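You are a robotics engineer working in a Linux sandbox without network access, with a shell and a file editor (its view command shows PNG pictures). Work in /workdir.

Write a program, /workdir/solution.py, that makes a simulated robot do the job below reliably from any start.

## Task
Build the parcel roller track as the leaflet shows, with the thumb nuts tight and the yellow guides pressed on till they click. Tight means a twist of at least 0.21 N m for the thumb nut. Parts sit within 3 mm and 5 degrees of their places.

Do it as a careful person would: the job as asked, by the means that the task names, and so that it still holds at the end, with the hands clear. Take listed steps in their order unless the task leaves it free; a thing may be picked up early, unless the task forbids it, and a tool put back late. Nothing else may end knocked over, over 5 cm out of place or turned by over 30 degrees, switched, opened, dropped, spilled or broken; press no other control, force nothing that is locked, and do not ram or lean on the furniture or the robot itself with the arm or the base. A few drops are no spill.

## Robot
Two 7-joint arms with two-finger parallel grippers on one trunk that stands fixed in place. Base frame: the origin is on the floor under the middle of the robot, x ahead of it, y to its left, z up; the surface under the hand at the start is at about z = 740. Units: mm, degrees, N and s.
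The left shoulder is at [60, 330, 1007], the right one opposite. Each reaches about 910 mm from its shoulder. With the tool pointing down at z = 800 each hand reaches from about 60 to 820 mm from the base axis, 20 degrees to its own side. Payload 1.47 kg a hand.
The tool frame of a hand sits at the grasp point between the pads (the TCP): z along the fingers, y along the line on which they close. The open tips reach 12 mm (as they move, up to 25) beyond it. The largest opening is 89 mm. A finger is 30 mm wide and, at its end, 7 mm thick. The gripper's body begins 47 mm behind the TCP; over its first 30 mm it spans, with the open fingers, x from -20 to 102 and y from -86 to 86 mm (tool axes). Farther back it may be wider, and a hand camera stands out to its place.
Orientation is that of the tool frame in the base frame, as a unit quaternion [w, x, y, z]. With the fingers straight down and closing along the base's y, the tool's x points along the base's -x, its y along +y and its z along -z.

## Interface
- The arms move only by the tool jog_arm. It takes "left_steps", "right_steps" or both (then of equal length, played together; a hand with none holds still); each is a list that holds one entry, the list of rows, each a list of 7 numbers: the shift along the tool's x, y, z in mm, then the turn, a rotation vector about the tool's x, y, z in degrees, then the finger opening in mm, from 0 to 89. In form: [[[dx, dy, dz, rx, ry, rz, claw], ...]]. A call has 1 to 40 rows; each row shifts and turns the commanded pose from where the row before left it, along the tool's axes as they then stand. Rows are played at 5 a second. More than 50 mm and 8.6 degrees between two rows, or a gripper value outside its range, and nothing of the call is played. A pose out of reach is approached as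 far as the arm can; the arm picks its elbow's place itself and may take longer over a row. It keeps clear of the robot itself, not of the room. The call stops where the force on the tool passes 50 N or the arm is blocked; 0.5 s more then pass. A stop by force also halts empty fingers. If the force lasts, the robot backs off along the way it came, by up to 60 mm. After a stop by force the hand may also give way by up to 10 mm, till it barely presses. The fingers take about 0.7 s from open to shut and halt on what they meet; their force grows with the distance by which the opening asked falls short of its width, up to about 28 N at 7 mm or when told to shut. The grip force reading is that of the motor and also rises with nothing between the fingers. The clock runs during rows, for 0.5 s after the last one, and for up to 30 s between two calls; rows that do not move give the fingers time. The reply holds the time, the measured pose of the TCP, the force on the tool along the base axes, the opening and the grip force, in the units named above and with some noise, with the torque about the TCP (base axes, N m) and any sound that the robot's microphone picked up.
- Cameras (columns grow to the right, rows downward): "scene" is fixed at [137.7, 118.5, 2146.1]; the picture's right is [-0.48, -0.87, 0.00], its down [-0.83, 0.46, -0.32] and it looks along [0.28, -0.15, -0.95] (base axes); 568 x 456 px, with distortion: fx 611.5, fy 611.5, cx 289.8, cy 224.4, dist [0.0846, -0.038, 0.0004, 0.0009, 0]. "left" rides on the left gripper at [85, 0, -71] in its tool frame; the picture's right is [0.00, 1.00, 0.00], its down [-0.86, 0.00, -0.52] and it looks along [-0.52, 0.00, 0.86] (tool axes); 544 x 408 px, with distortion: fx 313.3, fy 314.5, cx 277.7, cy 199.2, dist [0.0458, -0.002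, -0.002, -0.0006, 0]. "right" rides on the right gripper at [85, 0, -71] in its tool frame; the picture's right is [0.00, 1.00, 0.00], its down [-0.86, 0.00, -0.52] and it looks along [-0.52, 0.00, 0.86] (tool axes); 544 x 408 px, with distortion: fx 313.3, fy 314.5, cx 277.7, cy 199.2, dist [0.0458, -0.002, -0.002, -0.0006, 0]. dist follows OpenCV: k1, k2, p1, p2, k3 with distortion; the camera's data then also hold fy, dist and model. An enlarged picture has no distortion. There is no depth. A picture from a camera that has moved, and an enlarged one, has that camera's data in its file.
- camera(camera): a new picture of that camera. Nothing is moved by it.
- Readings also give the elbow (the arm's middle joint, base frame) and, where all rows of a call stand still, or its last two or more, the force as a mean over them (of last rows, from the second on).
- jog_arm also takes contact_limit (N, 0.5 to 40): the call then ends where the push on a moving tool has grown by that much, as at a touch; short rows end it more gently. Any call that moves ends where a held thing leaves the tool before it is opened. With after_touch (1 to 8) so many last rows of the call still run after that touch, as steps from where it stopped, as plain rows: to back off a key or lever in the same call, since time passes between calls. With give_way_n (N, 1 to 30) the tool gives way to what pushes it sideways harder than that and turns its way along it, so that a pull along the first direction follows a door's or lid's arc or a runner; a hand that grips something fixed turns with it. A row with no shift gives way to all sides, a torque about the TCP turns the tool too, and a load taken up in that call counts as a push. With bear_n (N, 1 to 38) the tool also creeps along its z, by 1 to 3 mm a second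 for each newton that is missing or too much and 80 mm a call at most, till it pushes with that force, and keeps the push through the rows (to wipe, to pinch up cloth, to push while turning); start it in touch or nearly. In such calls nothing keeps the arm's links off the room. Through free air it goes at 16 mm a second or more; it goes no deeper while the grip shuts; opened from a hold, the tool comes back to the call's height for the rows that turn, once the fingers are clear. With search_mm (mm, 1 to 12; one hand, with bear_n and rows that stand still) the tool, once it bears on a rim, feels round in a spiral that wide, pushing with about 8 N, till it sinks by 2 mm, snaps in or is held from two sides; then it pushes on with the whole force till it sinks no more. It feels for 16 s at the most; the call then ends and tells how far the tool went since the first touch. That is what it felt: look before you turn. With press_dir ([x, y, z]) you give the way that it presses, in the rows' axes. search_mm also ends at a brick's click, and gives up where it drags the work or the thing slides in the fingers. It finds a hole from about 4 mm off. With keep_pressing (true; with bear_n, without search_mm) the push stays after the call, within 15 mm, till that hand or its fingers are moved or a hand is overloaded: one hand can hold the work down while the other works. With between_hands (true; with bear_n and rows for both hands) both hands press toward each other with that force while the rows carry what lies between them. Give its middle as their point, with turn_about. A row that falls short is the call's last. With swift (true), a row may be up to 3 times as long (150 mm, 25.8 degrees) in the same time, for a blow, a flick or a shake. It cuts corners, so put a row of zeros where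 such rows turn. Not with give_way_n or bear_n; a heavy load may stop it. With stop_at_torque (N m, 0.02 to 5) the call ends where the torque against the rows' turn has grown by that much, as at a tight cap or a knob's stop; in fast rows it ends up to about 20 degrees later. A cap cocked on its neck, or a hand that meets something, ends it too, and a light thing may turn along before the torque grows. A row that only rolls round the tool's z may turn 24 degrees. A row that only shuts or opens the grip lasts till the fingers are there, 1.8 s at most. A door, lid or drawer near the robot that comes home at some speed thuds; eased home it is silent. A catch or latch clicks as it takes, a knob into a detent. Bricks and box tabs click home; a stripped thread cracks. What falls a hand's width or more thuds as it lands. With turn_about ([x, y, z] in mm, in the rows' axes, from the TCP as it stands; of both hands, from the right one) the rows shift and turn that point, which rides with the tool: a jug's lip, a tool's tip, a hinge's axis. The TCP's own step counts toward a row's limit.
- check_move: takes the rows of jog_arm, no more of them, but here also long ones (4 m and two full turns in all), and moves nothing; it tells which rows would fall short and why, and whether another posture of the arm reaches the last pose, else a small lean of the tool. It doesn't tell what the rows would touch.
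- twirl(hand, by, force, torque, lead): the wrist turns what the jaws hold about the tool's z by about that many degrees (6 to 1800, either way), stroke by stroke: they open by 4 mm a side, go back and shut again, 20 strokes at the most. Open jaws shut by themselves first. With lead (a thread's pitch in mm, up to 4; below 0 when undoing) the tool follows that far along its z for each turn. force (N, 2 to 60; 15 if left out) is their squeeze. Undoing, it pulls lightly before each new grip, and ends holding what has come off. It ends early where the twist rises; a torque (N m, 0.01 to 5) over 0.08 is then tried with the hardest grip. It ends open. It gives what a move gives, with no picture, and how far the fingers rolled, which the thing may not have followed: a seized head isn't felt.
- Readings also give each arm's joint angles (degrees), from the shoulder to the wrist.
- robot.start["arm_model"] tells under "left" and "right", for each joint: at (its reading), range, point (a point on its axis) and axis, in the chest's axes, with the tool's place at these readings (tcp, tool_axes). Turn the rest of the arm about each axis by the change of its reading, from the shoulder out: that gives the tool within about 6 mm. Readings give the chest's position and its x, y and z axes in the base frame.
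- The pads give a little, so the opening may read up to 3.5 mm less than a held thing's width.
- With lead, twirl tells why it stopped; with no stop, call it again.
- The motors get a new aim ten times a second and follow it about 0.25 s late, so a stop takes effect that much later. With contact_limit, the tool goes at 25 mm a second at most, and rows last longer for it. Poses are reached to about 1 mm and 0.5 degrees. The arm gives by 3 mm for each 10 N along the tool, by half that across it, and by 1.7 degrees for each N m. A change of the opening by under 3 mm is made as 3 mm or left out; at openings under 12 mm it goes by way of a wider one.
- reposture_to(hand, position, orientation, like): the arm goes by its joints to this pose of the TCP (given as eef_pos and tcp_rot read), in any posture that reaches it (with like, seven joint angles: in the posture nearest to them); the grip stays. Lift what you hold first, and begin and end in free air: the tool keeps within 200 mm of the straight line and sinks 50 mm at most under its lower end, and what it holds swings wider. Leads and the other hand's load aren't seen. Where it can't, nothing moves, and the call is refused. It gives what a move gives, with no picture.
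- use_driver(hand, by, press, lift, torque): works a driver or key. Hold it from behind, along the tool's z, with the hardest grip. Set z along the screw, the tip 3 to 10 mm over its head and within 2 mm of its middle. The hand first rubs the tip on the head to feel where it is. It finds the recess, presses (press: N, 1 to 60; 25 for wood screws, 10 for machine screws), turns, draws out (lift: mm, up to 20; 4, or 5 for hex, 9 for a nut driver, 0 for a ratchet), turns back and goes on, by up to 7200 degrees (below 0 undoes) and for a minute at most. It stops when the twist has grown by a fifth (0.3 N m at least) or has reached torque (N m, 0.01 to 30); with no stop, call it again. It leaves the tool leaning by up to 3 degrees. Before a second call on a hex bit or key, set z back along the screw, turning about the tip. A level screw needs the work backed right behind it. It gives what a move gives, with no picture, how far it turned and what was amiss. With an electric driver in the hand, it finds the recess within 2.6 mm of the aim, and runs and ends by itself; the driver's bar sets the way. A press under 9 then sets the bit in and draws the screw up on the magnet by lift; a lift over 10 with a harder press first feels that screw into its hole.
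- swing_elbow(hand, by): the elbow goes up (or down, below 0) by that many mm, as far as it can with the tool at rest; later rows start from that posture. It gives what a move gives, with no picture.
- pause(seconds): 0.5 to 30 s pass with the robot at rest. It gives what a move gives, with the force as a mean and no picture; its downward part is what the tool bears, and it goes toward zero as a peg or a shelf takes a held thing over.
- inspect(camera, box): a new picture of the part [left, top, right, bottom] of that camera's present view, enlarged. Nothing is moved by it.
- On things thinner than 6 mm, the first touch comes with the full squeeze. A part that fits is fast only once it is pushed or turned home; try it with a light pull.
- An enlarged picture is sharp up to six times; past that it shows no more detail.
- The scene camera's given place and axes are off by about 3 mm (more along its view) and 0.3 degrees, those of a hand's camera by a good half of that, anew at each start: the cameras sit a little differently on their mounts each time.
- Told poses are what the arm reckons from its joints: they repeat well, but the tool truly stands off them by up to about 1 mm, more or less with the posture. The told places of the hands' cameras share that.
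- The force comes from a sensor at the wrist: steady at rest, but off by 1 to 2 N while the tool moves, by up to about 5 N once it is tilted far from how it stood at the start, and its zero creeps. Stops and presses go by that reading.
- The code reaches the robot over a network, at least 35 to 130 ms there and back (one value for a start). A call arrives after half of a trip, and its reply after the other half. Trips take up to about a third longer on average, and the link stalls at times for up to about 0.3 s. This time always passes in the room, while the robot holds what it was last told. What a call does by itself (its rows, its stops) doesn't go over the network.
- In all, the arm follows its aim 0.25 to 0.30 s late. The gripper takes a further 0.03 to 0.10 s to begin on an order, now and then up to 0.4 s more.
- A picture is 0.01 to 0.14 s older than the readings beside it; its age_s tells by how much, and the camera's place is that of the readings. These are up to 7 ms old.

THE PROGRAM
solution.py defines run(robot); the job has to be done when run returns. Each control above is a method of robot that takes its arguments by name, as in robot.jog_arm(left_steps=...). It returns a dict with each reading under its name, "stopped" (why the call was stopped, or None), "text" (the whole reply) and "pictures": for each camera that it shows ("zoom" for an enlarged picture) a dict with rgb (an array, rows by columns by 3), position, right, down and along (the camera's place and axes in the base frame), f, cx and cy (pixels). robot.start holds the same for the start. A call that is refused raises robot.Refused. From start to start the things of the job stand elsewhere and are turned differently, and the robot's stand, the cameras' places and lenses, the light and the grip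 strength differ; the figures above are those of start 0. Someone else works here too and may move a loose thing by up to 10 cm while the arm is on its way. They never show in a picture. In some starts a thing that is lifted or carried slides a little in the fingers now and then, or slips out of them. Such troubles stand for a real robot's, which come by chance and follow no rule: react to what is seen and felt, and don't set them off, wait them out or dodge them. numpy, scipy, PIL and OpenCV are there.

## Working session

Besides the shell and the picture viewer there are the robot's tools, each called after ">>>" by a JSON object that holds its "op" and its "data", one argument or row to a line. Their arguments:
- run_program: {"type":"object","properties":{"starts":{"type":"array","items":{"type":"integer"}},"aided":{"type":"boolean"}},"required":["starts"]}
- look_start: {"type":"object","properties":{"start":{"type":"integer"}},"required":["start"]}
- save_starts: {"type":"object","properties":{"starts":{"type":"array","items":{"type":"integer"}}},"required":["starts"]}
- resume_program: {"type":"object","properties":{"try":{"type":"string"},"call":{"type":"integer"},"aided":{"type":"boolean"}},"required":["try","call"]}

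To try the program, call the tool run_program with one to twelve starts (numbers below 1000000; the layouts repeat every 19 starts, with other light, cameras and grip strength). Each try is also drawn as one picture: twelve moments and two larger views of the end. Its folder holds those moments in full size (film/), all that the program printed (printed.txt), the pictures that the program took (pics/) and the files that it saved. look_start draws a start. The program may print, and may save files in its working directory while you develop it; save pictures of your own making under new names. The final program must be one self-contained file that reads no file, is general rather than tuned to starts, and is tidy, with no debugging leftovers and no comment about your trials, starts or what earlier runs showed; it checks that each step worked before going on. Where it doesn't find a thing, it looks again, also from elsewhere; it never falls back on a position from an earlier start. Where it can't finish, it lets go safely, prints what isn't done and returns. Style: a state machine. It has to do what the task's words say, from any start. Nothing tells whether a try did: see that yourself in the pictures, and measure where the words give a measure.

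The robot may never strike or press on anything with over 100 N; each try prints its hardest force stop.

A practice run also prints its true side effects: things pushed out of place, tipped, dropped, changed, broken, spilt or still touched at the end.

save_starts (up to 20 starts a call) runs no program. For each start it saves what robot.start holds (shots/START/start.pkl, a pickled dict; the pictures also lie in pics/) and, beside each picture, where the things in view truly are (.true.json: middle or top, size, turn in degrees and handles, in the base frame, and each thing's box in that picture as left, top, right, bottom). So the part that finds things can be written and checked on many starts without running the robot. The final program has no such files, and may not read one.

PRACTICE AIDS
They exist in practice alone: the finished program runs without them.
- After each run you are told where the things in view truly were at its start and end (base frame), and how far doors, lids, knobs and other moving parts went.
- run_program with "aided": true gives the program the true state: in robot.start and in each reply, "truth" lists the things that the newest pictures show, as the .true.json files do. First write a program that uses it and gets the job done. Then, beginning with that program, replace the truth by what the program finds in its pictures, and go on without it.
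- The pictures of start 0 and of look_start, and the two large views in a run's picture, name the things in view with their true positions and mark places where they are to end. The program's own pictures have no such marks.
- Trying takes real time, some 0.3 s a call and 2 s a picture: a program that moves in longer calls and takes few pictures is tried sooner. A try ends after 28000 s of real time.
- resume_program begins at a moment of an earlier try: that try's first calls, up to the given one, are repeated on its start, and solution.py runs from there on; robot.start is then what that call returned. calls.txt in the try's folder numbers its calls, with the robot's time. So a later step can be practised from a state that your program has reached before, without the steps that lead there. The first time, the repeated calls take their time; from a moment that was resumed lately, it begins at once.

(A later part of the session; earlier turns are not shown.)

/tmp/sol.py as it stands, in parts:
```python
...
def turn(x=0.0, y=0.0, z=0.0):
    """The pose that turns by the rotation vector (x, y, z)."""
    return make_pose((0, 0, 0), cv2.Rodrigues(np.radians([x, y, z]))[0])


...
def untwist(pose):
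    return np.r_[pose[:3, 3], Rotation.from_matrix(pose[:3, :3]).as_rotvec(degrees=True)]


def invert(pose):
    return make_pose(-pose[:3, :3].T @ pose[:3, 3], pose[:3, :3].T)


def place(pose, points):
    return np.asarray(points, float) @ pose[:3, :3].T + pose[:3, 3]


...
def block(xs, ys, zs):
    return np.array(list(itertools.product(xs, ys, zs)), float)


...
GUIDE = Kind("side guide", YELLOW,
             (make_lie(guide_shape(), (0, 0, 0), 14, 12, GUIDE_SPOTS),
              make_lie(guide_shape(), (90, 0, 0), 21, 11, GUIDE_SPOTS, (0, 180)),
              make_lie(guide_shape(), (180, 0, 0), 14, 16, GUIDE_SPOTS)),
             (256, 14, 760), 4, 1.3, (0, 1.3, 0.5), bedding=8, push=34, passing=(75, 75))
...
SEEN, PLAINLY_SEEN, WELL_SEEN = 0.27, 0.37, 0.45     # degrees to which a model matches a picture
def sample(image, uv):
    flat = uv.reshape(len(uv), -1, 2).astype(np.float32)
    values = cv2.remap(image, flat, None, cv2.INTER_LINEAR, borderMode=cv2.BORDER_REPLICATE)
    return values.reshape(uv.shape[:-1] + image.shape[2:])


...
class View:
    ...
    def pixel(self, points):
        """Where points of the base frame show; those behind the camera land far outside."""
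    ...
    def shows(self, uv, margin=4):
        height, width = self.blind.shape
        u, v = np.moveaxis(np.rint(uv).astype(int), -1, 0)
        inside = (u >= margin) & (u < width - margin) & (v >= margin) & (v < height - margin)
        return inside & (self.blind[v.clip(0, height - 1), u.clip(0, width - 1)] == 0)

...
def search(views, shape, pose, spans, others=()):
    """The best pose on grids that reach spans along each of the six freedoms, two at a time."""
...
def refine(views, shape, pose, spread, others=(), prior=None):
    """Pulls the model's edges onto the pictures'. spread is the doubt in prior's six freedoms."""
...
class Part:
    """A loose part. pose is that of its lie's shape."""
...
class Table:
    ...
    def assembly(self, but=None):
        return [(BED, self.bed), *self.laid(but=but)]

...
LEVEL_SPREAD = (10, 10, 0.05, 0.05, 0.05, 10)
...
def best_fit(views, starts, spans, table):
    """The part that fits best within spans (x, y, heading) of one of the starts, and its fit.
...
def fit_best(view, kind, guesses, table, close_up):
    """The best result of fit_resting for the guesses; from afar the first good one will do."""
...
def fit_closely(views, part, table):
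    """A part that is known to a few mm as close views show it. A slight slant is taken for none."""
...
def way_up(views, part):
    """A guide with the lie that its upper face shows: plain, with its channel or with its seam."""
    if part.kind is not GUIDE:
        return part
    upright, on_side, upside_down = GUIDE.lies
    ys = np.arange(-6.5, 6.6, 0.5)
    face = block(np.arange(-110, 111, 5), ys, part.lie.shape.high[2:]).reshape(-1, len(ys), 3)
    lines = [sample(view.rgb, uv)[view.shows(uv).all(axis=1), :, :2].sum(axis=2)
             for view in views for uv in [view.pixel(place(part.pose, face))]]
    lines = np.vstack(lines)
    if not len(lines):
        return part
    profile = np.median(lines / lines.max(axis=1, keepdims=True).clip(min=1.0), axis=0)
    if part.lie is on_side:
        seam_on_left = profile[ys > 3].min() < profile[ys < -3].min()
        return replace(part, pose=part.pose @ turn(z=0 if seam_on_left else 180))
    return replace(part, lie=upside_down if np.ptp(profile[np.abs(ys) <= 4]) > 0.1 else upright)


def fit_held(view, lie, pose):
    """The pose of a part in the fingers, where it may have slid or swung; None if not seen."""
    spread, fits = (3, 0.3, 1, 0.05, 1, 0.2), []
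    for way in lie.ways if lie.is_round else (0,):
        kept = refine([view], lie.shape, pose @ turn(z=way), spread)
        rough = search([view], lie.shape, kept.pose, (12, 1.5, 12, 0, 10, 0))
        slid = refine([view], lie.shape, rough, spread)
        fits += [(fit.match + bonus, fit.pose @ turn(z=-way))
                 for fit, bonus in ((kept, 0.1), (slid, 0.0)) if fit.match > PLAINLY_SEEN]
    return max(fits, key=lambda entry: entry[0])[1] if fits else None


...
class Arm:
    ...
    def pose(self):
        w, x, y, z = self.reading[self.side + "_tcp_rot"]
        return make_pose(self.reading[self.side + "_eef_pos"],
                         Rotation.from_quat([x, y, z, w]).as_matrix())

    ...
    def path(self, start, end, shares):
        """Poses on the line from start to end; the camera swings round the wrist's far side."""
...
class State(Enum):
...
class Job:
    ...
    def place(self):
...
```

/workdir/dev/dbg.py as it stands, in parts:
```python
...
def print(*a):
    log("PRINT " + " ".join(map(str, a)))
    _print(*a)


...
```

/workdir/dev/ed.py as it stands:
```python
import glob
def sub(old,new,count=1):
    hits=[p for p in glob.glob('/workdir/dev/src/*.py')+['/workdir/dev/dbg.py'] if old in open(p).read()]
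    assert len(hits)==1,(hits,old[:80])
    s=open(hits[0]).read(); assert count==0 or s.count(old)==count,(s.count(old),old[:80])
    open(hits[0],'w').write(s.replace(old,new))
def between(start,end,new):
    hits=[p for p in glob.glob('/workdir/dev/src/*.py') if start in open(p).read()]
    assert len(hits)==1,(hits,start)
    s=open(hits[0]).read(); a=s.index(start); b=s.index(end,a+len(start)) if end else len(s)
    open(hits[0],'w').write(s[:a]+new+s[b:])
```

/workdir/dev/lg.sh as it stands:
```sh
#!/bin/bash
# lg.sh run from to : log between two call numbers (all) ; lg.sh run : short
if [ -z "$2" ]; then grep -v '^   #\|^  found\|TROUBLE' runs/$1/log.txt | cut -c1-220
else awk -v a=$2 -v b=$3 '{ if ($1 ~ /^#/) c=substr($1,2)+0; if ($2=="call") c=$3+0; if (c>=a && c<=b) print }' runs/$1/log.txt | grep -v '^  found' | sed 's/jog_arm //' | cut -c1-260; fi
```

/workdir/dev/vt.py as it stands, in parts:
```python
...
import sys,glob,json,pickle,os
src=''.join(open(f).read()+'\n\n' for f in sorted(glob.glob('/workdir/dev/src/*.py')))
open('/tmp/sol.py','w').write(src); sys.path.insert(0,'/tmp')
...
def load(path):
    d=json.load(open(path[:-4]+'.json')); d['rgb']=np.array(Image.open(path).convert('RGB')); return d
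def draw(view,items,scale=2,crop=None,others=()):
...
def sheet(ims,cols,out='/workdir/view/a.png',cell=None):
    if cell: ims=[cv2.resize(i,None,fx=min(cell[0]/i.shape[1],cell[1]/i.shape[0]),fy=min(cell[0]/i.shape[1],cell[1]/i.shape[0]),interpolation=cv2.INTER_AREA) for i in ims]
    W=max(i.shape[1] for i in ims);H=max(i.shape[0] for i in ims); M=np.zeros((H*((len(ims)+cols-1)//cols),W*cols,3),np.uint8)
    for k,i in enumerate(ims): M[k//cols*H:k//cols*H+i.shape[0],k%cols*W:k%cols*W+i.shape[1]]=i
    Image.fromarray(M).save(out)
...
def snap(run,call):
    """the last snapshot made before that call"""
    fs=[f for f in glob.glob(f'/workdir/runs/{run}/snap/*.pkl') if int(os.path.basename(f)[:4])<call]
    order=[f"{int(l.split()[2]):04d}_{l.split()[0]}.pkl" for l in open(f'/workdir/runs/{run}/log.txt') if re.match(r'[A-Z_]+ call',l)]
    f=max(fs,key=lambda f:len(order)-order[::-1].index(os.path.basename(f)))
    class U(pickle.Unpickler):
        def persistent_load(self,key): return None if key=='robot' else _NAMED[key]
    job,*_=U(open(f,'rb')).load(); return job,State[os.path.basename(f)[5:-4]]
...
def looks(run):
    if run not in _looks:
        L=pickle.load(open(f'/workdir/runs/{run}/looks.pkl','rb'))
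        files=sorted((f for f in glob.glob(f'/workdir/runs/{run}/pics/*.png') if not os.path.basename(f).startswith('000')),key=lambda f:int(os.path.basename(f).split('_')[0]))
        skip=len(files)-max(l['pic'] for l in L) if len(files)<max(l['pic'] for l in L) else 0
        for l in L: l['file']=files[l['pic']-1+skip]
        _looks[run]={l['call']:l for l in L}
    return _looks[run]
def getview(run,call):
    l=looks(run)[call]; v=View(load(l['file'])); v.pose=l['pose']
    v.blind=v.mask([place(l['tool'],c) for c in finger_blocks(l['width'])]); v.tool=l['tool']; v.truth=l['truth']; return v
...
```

```bash
cd /workdir; dev/lg.sh 040_start214 683 705 | grep -v '^   #' | cut -c1-200; echo; dev/lg.sh 040_start220 590 680 | grep -v '^   #.*l n=\|^   #.*r n=\|camera' | cut -c1-200
```

```text
  closely side guide lie 0 match 0.26/220 [621.1, -480.5, 757.5, 0.0, 3.1, -14.6] from [621.2, -480.2, 757.5, -0.0, 3.1, -14.7]
CHOOSE call 683 t=1217 cpu=110 slot 14 side guide
LOOK call 683 t=1217 cpu=110 slot 14 side guide
  plan PLACE right cost 4.8 open 34 tool-in-part [75.0, -0.0, 23.0, 180.0, 0.0, 0.0] grip [694.8, -499.7, 776.4, -180.0, 3.1, -14.6] goal [649.3, -18.4, 796.6, 0.0, -0.0, -90.0] slack 45,78
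  closely side guide lie 0 match 0.40/62 [622.7, -480.2, 757.5, 0.0, 3.1, -14.4] from [622.9, -479.5, 757.2, 0.0, 3.1, -14.6]
APPROACH call 685 t=1220 cpu=111 slot 14 side guide
  plan PLACE right cost 4.8 open 34 tool-in-part [75.0, 0.0, 23.0, 180.0, 0.0, 0.0] grip [696.5, -499.1, 776.4, -180.0, 3.1, -14.4] goal [649.3, -18.4, 796.6, 0.0, -0.0, -90.0] slack 43,78
  closely side guide lie 0 match 0.53/119 [622.3, -480.6, 757.3, 0.0, 3.1, -14.6] from [622.2, -480.6, 757.5, 0.0, 3.1, -14.6]
GRIP call 687 t=1223 cpu=112 slot 14 side guide
PLACE call 691 t=1229 cpu=112 slot 14 side guide
  held [0.62] change [-0.6, -0.0, 0.0, 0.0, -0.0, -0.1] pose [649.4, -17.6, 817.6, -0.1, -0.0, -89.9]
  track match 0.63/299 change [2.15, 1.58, 0.47, 0.0, -0.0, -0.34] bed [585.1, -20.6, 756.2, 0.0, -0.0, -90.2]
CHECK call 701 t=1246 cpu=112 slot 14 side guide
  track match 0.68/630 change [0.2, 0.48, 0.23, -0.0, 0.0, 0.08] bed [585.6, -20.8, 756.5, 0.0, -0.0, -90.1]
  laid side guide match 0.84/62 off-home [0.3, 0.1, 1.6, 0.0, 0.1, -0.2] misfit [0.3 1.6 0.1]
PRESS call 703 t=1249 cpu=113 slot 14 side guide

CHOOSE call 593 t=1127 cpu=72 slot 14 side guide
LOOK call 593 t=1127 cpu=72 slot 15 side guide
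  plan PLACE right cost 5.2 open 34 tool-in-part [-0.0, 0.0, 23.0, 180.0, 0.0, 0.0] grip [704.8, -560.3, 773.5, 180.0, -0.0, -8.7] goal [619.4, -70.1, 797.5, 0.0, -0.0, 90.3] slack 31,96
  closely side guide lie 0 match 0.56/62 [704.6, -558.8, 750.5, -0.0, -0.0, -8.7] from [704.6, -558.8, 750.5, -0.0, -0.0, -8.7]
APPROACH call 595 t=1131 cpu=73 slot 15 side guide
  plan PLACE right cost 5.2 open 34 tool-in-part [0.0, 0.0, 23.0, 180.0, 0.0, 0.0] grip [704.6, -558.8, 773.5, 180.0, -0.0, -8.7] goal [619.4, -70.1, 797.5, 0.0, -0.0, 90.3] slack 32,96
  closely side guide lie 0 match 0.36/106 [708.2, -559.6, 750.5, 0.0, -0.0, -8.6] from [708.8, -560.7, 750.5, -0.0, -0.0, -8.9]
GRIP call 597 t=1134 cpu=73 slot 15 side guide
PLACE call 601 t=1140 cpu=73 slot 15 side guide
  held [0.45] change [-0.0, -0.5, 0.0, 0.0, -0.0, -0.1] pose [620.2, -70.1, 811.4, -0.1, 0.1, 90.0]
  track match 0.54/195 change [-0.13, 0.05, 0.23, 0.0, -0.0, 0.25] bed [685.3, -69.5, 756.9, 0.0, 0.0, -89.6]
CHECK call 610 t=1156 cpu=74 slot 15 side guide
  track match 0.55/313 change [-0.14, 0.08, -0.16, -0.0, 0.0, -0.27] bed [685.4, -69.4, 756.8, -0.0, 0.0, -89.8]
  laid side guide match 0.50/85 off-home [2.3, -0.5, 0.4, -0.0, 0.0, -0.1] misfit [2.2 0.4 0.3]
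PRESS call 612 t=1160 cpu=75 slot 15 side guide
PRINT The side guide has not gone home; it is taken again.
CHOOSE call 625 t=1179 cpu=75 slot 15 side guide
LOOK call 625 t=1179 cpu=75 slot 15 side guide
  plan PLACE right cost 4.4 open 34 tool-in-part [-75.0, -0.0, 23.0, 180.0, 0.0, 180.0] grip [618.9, 3.2, 819.7, -180.0, -0.0, 90.0] goal [619.5, -69.8, 797.6, -0.0, 0.0, -89.7] slack 63,61
  closely side guide lie 2 match 0.32/85 [618.9, -72.3, 797.6, -0.0, 0.0, -89.6] from [618.7, -71.4, 796.6, 0.0, -0.2, -89.5]
APPROACH call 627 t=1180 cpu=77 slot 15 side guide
  plan TURN_OVER right cost 3.7 open 34 tool-in-part [-58.4, -0.0, 18.7, 180.0, 10.0, 180.0] grip [618.5, -13.9, 816.3, -180.0, 10.0, 90.4] goal [555.9, 0.0, 950.0, -90.0, 0.0, 180.0] slack 49,112
CHOOSE call 629 t=1186 cpu=77 slot 15 side guide
LOOK call 629 t=1186 cpu=77 slot 15 side guide
  plan TURN_OVER right cost 4.0 open 34 tool-in-part [75.0, 0.0, 19.0, 180.0, 0.0, 180.0] grip [619.5, -147.3, 816.6, -180.0, -0.0, 90.4] goal [555.9, 0.0, 950.0, -90.0, 0.0, 180.0] slack 125,286
  closely side guide lie 2 match 0.46/85 [618.8, -70.6, 796.1, -0.0, -0.7, -89.4] from [618.8, -70.9, 796.5, -0.0, -0.4, -89.5]
APPROACH call 631 t=1189 cpu=80 slot 15 side guide
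  plan TURN_OVER right cost 4.0 open 34 tool-in-part [75.0, 0.0, 19.2, 180.0, 0.0, 180.0] grip [619.5, -145.3, 816.3, -180.0, 0.7, 90.6] goal [555.9, 0.0, 950.0, -90.0, 0.0, 180.0] slack 123,286
  closely side guide lie 2 match 0.42/180 [620.5, -72.2, 801.3, -0.0, -0.0, -89.6] from [621.4, -75.3, 796.2, -0.0, -0.7, -89.6]
GRIP call 633 t=1195 cpu=80 slot 15 side guide
TURN_OVER call 637 t=1201 cpu=80 slot 15 side guide
  held [0.3] change [0.0, 0.6, 0.0, 0.0, -0.0, 0.0] pose [556.4, -0.2, 949.7, -90.1, 0.2, 179.9]
SET_DOWN call 648 t=1227 cpu=81 slot 15 side guide
  held [0.33] change [1.0, 1.4, -0.0, -0.0, -0.0, 0.2] pose [494.0, 1.8, 783.7, -0.0, 0.0, 90.6]
CHOOSE call 655 t=1240 cpu=81 slot 15 side guide
LOOK call 655 t=1240 cpu=81 slot 15 side guide
  plan PLACE right cost 4.8 open 34 tool-in-part [75.0, 0.0, 23.0, 180.0, 0.0, 0.0] grip [495.7, 75.8, 782.5, 180.0, 0.0, 90.1] goal [619.5, -69.8, 797.6, 0.0, -0.0, 90.3] slack 120,61
  closely side guide lie 0 match 0.65/62 [498.2, -0.2, 759.5, -0.0, 0.0, 89.9] from [498.2, -0.2, 759.5, -0.0, 0.0, 90.0]
APPROACH call 660 t=1251 cpu=82 slot 15 side guide
  plan PLACE right cost 4.3 open 34 tool-in-part [75.0, 0.0, 23.0, 180.0, 0.0, 0.0] grip [498.2, 74.8, 782.5, 180.0, 0.0, 89.9] goal [619.5, -69.8, 797.6, 0.0, -0.0, 90.3] slack 119,61
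  closely side guide lie 0 match 0.62/120 [498.2, 0.1, 759.5, 0.0, 0.0, 89.9] from [498.3, -3.4, 759.5, -0.0, -0.0, 89.9]
GRIP call 662 t=1255 cpu=83 slot 15 side guide
PLACE call 666 t=1261 cpu=83 slot 15 side guide
  held [0.4] change [0.0, 0.0, -0.0, 0.0, 0.0, -0.1] pose [619.6, -69.5, 819.0, -0.2, -0.2, 90.0]
  track match 0.57/212 change [-0.66, -0.27, 0.55, 0.0, -0.0, -0.05] bed [685.1, -68.7, 757.3, 0.0, -0.0, -89.9]
CHECK call 676 t=1276 cpu=83 slot 15 side guide
  track match 0.53/323 change [0.75, 0.31, -0.59, -0.0, 0.0, 0.02] bed [685.4, -69.5, 756.7, -0.0, 0.0, -89.9]
  laid side guide match 0.69/84 off-home [-0.8, 0.2, 1.4, 0.0, -0.1, 0.2] misfit [0.4 1.5 0.3]
PRESS call 678 t=1279 cpu=84 slot 15 side guide
```

```bash
cd /workdir; cat > /tmp/a.py <<'E'
import sys,time; sys.path.insert(0,'/workdir/dev')
from vt import *
ims=[]
print([c for c in looks('040_start220') if 590<c<680])
for run,c in [('040_start214',685),('040_start214',687)]+[('040_start220',c) for c in looks('040_start220') if 600<c<634]:
    v=getview(run,c); im=draw(v,[],scale=1); cv2.putText(im,f'{run[-3:]} {c}',(5,20),0,0.6,(255,0,0),2); ims.append(im)
sheet(ims,3)
E
python /tmp/a.py
```

```text
[595, 597, 603, 612, 627, 629, 631, 633, 640, 651, 660, 662, 668, 678]
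```

View /workdir/view/a.png

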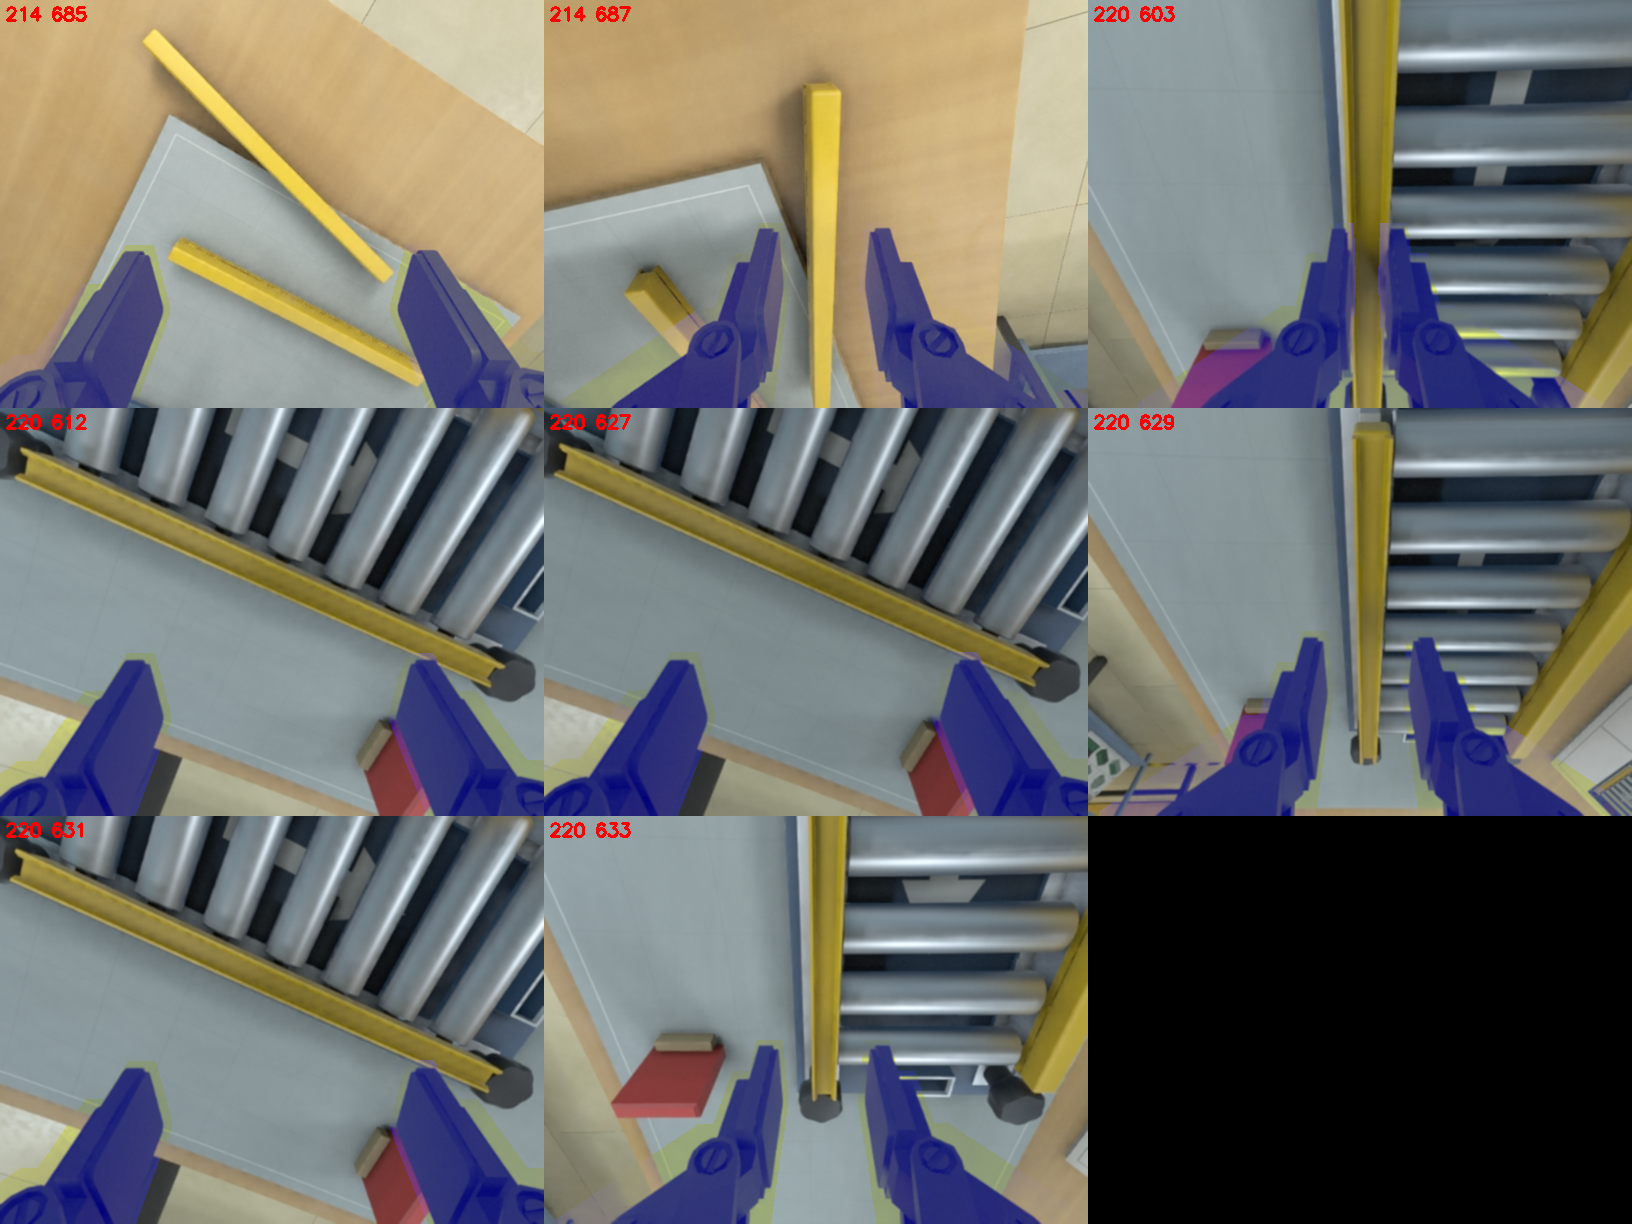

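```bash
cd /workdir; cat > /tmp/b.py <<'E'
import sys,collections; sys.path.insert(0,'/workdir/dev')
from vt import *
import sol
out=[]
def closely(views,part,table):
    spans=(5,5,2)
    rests=[(rest,0) for rest in table.rests(part,views[0].pose[:3,3])]
    resting,f1=best_fit(views,rests,spans,table)
    best,f2=best_fit(views,[(resting,0),(part,5)],spans,table)
    return resting,f1.match,best,f2.match
for run in sys.argv[1:]:
  if not os.path.exists(f'/workdir/runs/{run}/looks.pkl'): continue
  try: L=looks(run)
  except Exception: continue
  q=None
  for c in L:
    try: job,state=snap(run,c)
    except Exception: continue
    if state not in (State.LOOK,State.APPROACH) or job.part.kind is not GUIDE: continue
    v=getview(run,c); T=job.table
    if state is State.LOOK:
        p,f=fit_best(v,GUIDE,[job.part.pose],T,True)
        if f.match<PLAINLY_SEEN: q=None; continue
        r=closely([v],p,T); q=fit_closely([v],p,T); cu=v; vs=[c]; cc=c
    elif q is not None:
        shape=q.lie.shape; f=refine([v],shape,search([v],shape,q.pose,(5,5,0,0,0,2),T.assembly()),(3,*LEVEL_SPREAD[1:]),T.assembly())
        if f.match<SEEN: continue
        r=closely([cu,v],replace(q,pose=f.pose),T); vs=[cc,c]
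    else: continue
    out.append(dict(run=run,calls=vs,lie=GUIDE.lies.index(r[2].lie),rest=r[0].pose,m1=r[1],best=r[2].pose,m2=r[3]))
pickle.dump(out,open(f'/tmp/gd_{sys.argv[1]}.pkl','wb'))
E
R=$(ls runs | grep '^02[6-9]\|^03\|^040'); A=$(echo "$R" | awk 'NR%2'); B=$(echo "$R" | awk 'NR%2==0'); echo $R | wc -w; (timeout 570 python /tmp/b.py $A & timeout 570 python /tmp/b.py $B; wait); ls -la /tmp/gd_*
```

```text
66
-rw-r--r-- 1 agent agent 28801 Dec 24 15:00 /tmp/gd_026_start1.pkl
-rw-r--r-- 1 agent agent 22508 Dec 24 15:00 /tmp/gd_026_start11.pkl
```

```bash
cd /workdir; cat > /tmp/a.py <<'E'
import sys,time; sys.path.insert(0,'/workdir/dev')
from vt import *
D=sum((pickle.load(open(f,'rb')) for f in glob.glob('/tmp/gd_*.pkl')),[])
print(len(D),collections.Counter((d['lie'],len(d['calls'])) for d in D)) if (collections:=__import__('collections')) else 0
ys=np.arange(-10,10.1,0.5)
rows=[]
for d in D:
    if d['lie']==1: continue
    v=getview(d['run'],d['calls'][-1]); 
    for key in ('rest','best'):
        face=block(np.arange(-110,111,5),ys,(10.5,)).reshape(-1,len(ys),3)
        uv=v.pixel(place(d[key],face)); ok=v.shows(uv)[:,np.abs(ys)<=6.5].all(axis=1)
        L=sample(v.rgb,uv)[ok,:,:2].sum(axis=2)
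        d['p'+key]=np.median(L/L[:,np.abs(ys)<=6.5].max(axis=1,keepdims=True),axis=0) if len(L) else np.ones(len(ys))
        d['im'+key]=sample(v.rgb,uv)
    rows.append(d)
pickle.dump(rows,open('/tmp/gdrows.pkl','wb'))
f=lambda d,k:np.ptp(d[k][np.abs(ys)<=4])
rows.sort(key=lambda d:f(d,'pbest'))
ims=[]
for i,d in enumerate(rows):
    if f(d,'pbest')>0.035 or f(d,'prest')>0.06:
        im=cv2.resize(d['imbest'].astype(np.uint8),(123,135),interpolation=cv2.INTER_NEAREST)
        im=np.vstack([im,np.zeros((44,123,3),np.uint8)])
        for k,t in enumerate((f"{d['run'][:3]} {d['run'][9:]} {d['calls'][-1]} n{len(d['calls'])}",f"{f(d,'pbest'):.2f} r{f(d,'prest'):.2f}",f"m {d['m2']:.2f} {d['m1']:.2f}")): cv2.putText(im,t,(0,147+14*k),0,0.42,(255,255,255),1)
        ims.append(im)
print(len(rows),len(ims)); sheet(ims,13)
E
python /tmp/a.py
```

```text
137 Counter({(0, 1): 66, (0, 2): 58, (2, 2): 8, (1, 1): 2, (1, 2): 2, (2, 1): 1})
133 30
```

View /workdir/view/a.png

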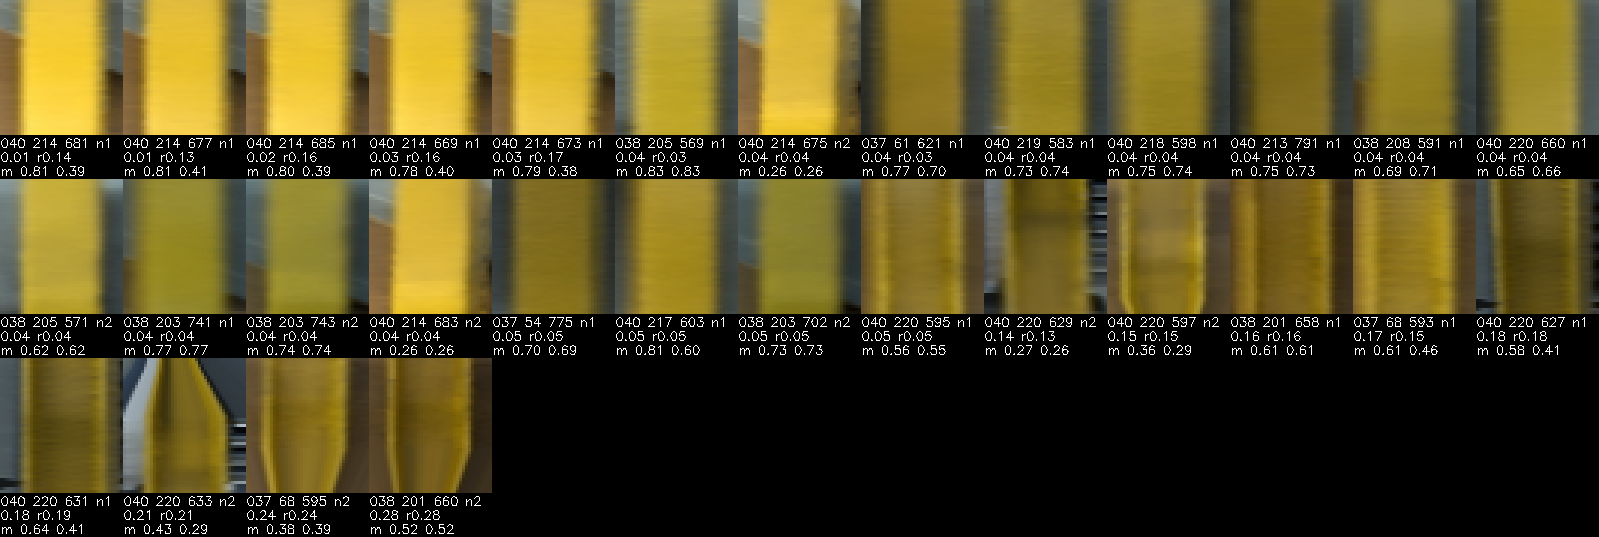

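```bash
cd /workdir; cat > /tmp/a.py <<'E'
import sys,time; sys.path.insert(0,'/workdir/dev')
from vt import *
rows=pickle.load(open('/tmp/gdrows.pkl','rb')); ys=np.arange(-10,10.1,0.5)
down={('220',c) for c in (595,597,627,629,631,633)}|{('201',658),('201',660),('68',593),('68',595)}
def dip(p,lim=6.5):
    p=p[np.abs(ys)<=lim]
    return (np.minimum(np.maximum.accumulate(p),np.maximum.accumulate(p[::-1])[::-1])-p).max()
up=[];dn=[]
for d in rows:
    k=(d['run'][9:],d['calls'][-1]); f=(round(float(dip(d['pbest'])),3),round(float(dip(d['prest'])),3),round(float(np.ptp(d['pbest'][np.abs(ys)<=4])),2),k)
    (dn if k in down else up).append(f)
print(sorted(up)[-8:]); print(sorted(up,key=lambda f:f[1])[-4:]); print(sorted(dn))
print(sorted([(round(d['m2']-d['m1'],2),d['run'][9:],d['calls'],np.round(untwist(invert(d['rest'])@d['best']),1).tolist()) for d in rows])[-16:])
E
python /tmp/a.py | sed 's/), (/)\n(/g'
```

```text
[(0.009, 0.009, 0.02, ('219', 616))
(0.01, 0.01, 0.01, ('202', 617))
(0.012, 0.013, 0.01, ('201', 629))
(0.014, 0.015, 0.03, ('61', 623))
(0.019, 0.019, 0.02, ('213', 793))
(0.024, 0.024, 0.02, ('201', 689))
(0.029, 0.029, 0.03, ('54', 777))
(0.032, 0.032, 0.02, ('68', 624))]
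[(0.019, 0.019, 0.02, ('213', 793))
(0.024, 0.024, 0.02, ('201', 689))
(0.029, 0.029, 0.03, ('54', 777))
(0.032, 0.032, 0.02, ('68', 624))]
[(0.13, 0.204, 0.17, ('68', 593))
(0.15, 0.112, 0.15, ('220', 597))
(0.21, 0.21, 0.05, ('220', 595))
(0.258, 0.251, 0.14, ('220', 629))
(0.296, 0.287, 0.24, ('68', 595))
(0.314, 0.315, 0.16, ('201', 658))
(0.32, 0.361, 0.18, ('220', 627))
(0.362, 0.358, 0.18, ('220', 631))
(0.387, 0.381, 0.21, ('220', 633))
(0.395, 0.395, 0.28, ('201', 660))]
[(0.12, '217', [603, 605], [0.8, 0.6, -0.1, 3.8, 0.7, -0.0])
(0.13, '220', [631, 633], [0.6, -0.3, 1.3, -2.3, 0.8, -0.0])
(0.14, '202', [585, 587], [-0.3, -0.0, -0.4, -0.2, 0.7, 0.0])
(0.14, '54', [591, 593], [-1.1, 0.3, 2.0, 2.0, -1.6, 0.0])
(0.15, '68', [593], [1.3, 0.3, -2.2, -2.6, 0.7, 0.1])
(0.16, '212', [587, 589], [0.9, 0.1, -0.0, 0.8, 0.8, 0.1])
(0.17, '220', [627], [-4.5, -0.5, -1.1, -6.8, -2.5, 0.2])
(0.21, '205', [598], [-0.0, 0.1, -0.3, 4.2, -0.2, 0.0])
(0.21, '217', [603], [0.1, 1.1, 0.1, 6.3, 0.2, -0.0])
(0.23, '220', [631], [-0.7, -0.8, -0.8, -4.7, -0.0, 0.1])
(0.24, '204', [663], [1.5, 0.2, 0.3, 5.0, 1.6, 0.0])
(0.38, '214', [669], [-0.8, -0.9, 0.8, 5.6, -0.7, -0.0])
(0.4, '214', [677], [0.4, -0.7, 0.6, 5.9, 0.6, -0.0])
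(0.41, '214', [673], [-0.8, -0.9, 0.9, 5.9, -0.7, 0.0])
(0.42, '214', [681], [0.3, -0.8, 0.6, 5.9, 0.5, -0.0])
(0.42, '214', [685], [-0.7, -0.8, 0.7, 6.0, -0.6, -0.1])]
```

```bash
cd /workdir; cat > /tmp/e.py <<'E'
import sys; sys.path.insert(0,'/workdir/dev')
from ed import *
between('''    lines = [sample(view.rgb, uv)[view.shows(uv).all(axis=1), :, :2].sum(axis=2)''','''def fit_held(''','''    lines = [sample(view.rgb, uv)[view.shows(uv).all(axis=1)] @ (1, 1, -0.5)
             for view in views for uv in [view.pixel(place(part.pose, face))]]
    profiles = np.array([np.median(rows / rows.max(axis=1, keepdims=True).clip(min=1.0), axis=0)
                         for rows in lines if len(rows) > 8])
    if not len(profiles):
        return part
    if part.lie is on_side:
        seam_on_left = profiles.mean(axis=0)[ys > 3].min() < profiles.mean(axis=0)[ys < -3].min()
        return replace(part, pose=part.pose @ turn(z=0 if seam_on_left else 180))
    rims = np.minimum(np.maximum.accumulate(profiles, axis=1),
                      np.maximum.accumulate(profiles[:, ::-1], axis=1)[:, ::-1])
    return replace(part, lie=upside_down if (rims - profiles).max() > 0.075 else upright)


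''')
E
python /tmp/e.py; cat > /tmp/a.py <<'E'
import sys,time; sys.path.insert(0,'/workdir/dev')
from vt import *
D=sum((pickle.load(open(f,'rb')) for f in glob.glob('/tmp/gd_*.pkl')),[])
down={('220',c) for c in (595,597,627,629,631,633)}|{('201',658),('201',660),('68',593),('68',595)}
ys=np.arange(-6.5,6.6,0.5); up=[];dn=[]
for d in D:
    vs=[getview(d['run'],c) for c in d['calls']]; k=(d['run'][9:],d['calls'][-1])
    part=Part(GUIDE,GUIDE.lies[d['lie']],d['rest']); q=way_up(vs,part)
    face=block(np.arange(-110,111,5),ys,part.lie.shape.high[2:]).reshape(-1,len(ys),3)
    res=[]
    for w in ((1,1,0),(1,1,-0.5)):
        lines=[sample(view.rgb,uv)[view.shows(uv).all(axis=1)]@w for view in vs for uv in [view.pixel(place(part.pose,face))]]
        P=np.array([np.median(r/r.max(axis=1,keepdims=True),axis=0) for r in lines if len(r)>8])
        rims=np.minimum(np.maximum.accumulate(P,axis=1),np.maximum.accumulate(P[:,::-1],axis=1)[:,::-1]); res.append(round(float((rims-P).max()),3))
        if d['lie']==1: print('side',k,w,P.mean(0)[ys>3].min().round(2),P.mean(0)[ys<-3].min().round(2))
    if d['lie']!=1: (dn if k in down else up).append((res[::-1],GUIDE.lies.index(q.lie),k))
print(sorted(up)[-6:]); print(sorted(dn))
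E
python /tmp/a.py | sed 's/)), (/))\n(/g'
```

```text
side ('61', 592) (1, 1, 0) 0.79 1.0
side ('61', 592) (1, 1, -0.5) 0.8 1.0
side ('61', 594) (1, 1, 0) 0.76 0.99
side ('61', 594) (1, 1, -0.5) 0.78 0.99
side ('213', 762) (1, 1, 0) 0.79 0.99
side ('213', 762) (1, 1, -0.5) 0.81 0.99
side ('213', 764) (1, 1, 0) 0.77 0.99
side ('213', 764) (1, 1, -0.5) 0.79 0.99
[([0.007, 0.004], 0, ('219', 583))
([0.007, 0.005], 0, ('200', 740))
([0.007, 0.006], 0, ('210', 1173))
([0.007, 0.009], 0, ('219', 616))
([0.012, 0.01], 0, ('202', 617))
([0.029, 0.024], 0, ('201', 689))]
[([0.189, 0.199], 2, ('220', 597))
([0.191, 0.21], 2, ('220', 595))
([0.193, 0.204], 2, ('68', 593))
([0.248, 0.287], 2, ('68', 595))
([0.28, 0.344], 2, ('220', 629))
([0.285, 0.315], 2, ('201', 658))
([0.292, 0.358], 2, ('220', 631))
([0.312, 0.361], 2, ('220', 627))
([0.352, 0.395], 2, ('201', 660))
([0.355, 0.381], 2, ('220', 633))]
```

```bash
cd /workdir; sed -i 's/(rims - profiles).max() > 0.075/(rims - profiles).max() > 0.09/' dev/src/30_survey.py; for r in 213 216; do echo == $r; grep -v '^   #\|^  found' runs/040_start$r/log.txt | grep -B7 -A9 'PRINT Trouble in \(GRIP\|PLACE: the [a-z]* is not\)' | cut -c1-200; done
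```

```text
== 213
LOOK call 78 t=114 cpu=25 slot 2 rail
  plan PLACE right cost 1.1 open 28 tool-in-part [0.0, 0.0, 17.3, 180.0, 0.0, 0.0] grip [582.9, -304.8, 783.3, -180.0, 0.0, -0.0] goal [568.2, -69.9, 772.7, 0.0, -0.0, 90.2] slack 192,144
  closely rail lie 0 match 0.60/251 [585.2, -305.0, 766.0, -0.0, -0.0, 0.0] from [585.2, -305.0, 766.0, -0.0, -0.0, 0.0]
APPROACH call 80 t=118 cpu=32 slot 2 rail
  plan PLACE right cost 1.0 open 28 tool-in-part [0.0, -0.0, 17.3, 180.0, 0.0, 0.0] grip [585.2, -305.0, 783.3, 180.0, -0.0, 0.0] goal [568.2, -69.9, 772.7, 0.0, -0.0, 90.2] slack 190,144
  closely rail lie 0 match 0.66/451 [585.2, -304.8, 766.0, -0.0, 0.0, -0.0] from [585.3, -304.7, 766.0, -0.0, -0.0, -0.0]
GRIP call 82 t=129 cpu=32 slot 2 rail
PRINT Trouble in GRIP: the fingers shut to 0.0 mm on the rail
!! TROUBLE in GRIP
RECOVER call 86 t=135 cpu=32 slot 2 rail
CHECK_BED call 89 t=142 cpu=33 slot 2 rail
  track match 0.69/440 change [0.18, -0.02, -0.38, -0.0, 0.0, -0.03] bed [634.1, -69.9, 755.6, -0.0, 0.0, -89.8]
SURVEY call 92 t=146 cpu=33 slot 2 rail
CHOOSE call 118 t=164 cpu=46 slot 2 rail
LOOK call 118 t=164 cpu=46 slot 2 rail
  plan PLACE right cost 1.6 open 28 tool-in-part [-0.0, -0.0, 17.3, 180.0, 0.0, 0.0] grip [591.1, -356.8, 783.3, -180.0, 0.0, 3.0] goal [568.1, -70.1, 772.6, 0.0, -0.0, 90.2] slack 184,144
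  closely rail lie 0 match 0.61/252 [593.5, -357.2, 766.0, 0.0, -0.0, 3.0] from [593.5, -357.2, 766.0, 0.0, -0.0, 3.0]
== 216
  closely roller lie 0 match 0.48/75 [496.2, 236.4, 761.5, 0.0, -0.0, 0.4] from [496.2, 236.4, 761.5, 0.0, -0.0, 0.4]
APPROACH call 531 t=1043 cpu=63 slot 12 roller
  plan PLACE left cost 0.5 open 45 tool-in-part [-0.0, -0.0, 21.1, 180.0, 0.0, 0.0] grip [496.2, 236.4, 782.7, -180.0, -0.0, 0.4] goal [633.7, -43.5, 777.6, 0.0, 0.0, 0.2] slack 269,30
  closely roller lie 0 match 0.47/173 [496.4, 236.6, 761.5, 0.0, -0.0, 0.4] from [496.4, 236.7, 761.5, -0.0, -0.0, 0.3]
GRIP call 533 t=1045 cpu=63 slot 12 roller
PLACE call 537 t=1052 cpu=63 slot 12 roller
  held [0.07, 0.15] change [0.0, 0.0, 0.0, 0.0, 0.0, 0.0] pose [634.1, -43.3, 802.2, 0.2, -0.2, 0.2]
PRINT Trouble in PLACE: the roller is not in the fingers as it was
!! TROUBLE in PLACE
SET_DOWN call 539 t=1057 cpu=64 slot 12 roller
  held [0.05, 0.1] change [0.0, 0.0, 0.0, 0.0, 0.0, 0.0] pose [444.7, -3.9, 785.9, 0.0, -0.0, -90.0]
CHOOSE call 548 t=1076 cpu=64 slot 12 roller
LOOK call 548 t=1076 cpu=64 slot 12 roller
  plan PLACE right cost 3.0 open 45 tool-in-part [-30.0, -0.0, 21.1, 180.0, 0.0, 180.0] grip [445.0, 25.1, 782.7, 180.0, 0.0, 90.1] goal [633.7, -43.5, 777.6, -0.0, -0.0, -179.8] slack 192,47
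  closely roller lie 0 match 0.42/74 [446.5, -34.9, 761.5, -0.0, 0.0, -90.0] from [446.5, -34.9, 761.5, -0.0, 0.0, -90.0]
CHOOSE call 551 t=1083 cpu=66 slot 12 roller
LOOK call 551 t=1083 cpu=66 slot 12 roller
```

```bash
cd /workdir && cat dev/conf.json && cat dev/build.sh && wc -l dev/src/*.py && awk 'length>100{print FILENAME": "FNR}' dev/src/*.py; ls runs | tail -5
```

```text
{"troubles":7,"clock":1200,"until":1,"resume":"/workdir/runs/040_start210/snap/0077_CHECK_BED.pkl"}
#!/bin/bash
# build.sh [extra files]: joins the sources into solution.py
cd /workdir; python - "$@" <<'P'
import sys,glob
parts=[open(f).read().strip('\n') for f in sorted(glob.glob('dev/src/*.py'))+sys.argv[1:]]
open('solution.py','w').write('\n\n\n'.join(parts)+'\n')
P
python -m py_compile solution.py && wc -l solution.py
    85 dev/src/00_head.py
   280 dev/src/10_shapes.py
   256 dev/src/20_vision.py
   191 dev/src/25_table.py
   252 dev/src/30_survey.py
   314 dev/src/40_arm.py
   230 dev/src/50_plan.py
   515 dev/src/60_job.py
  2123 total
dev/src/40_arm.py: 216
041_start305
041_start324
041_start343
041_start362
042_start210
```

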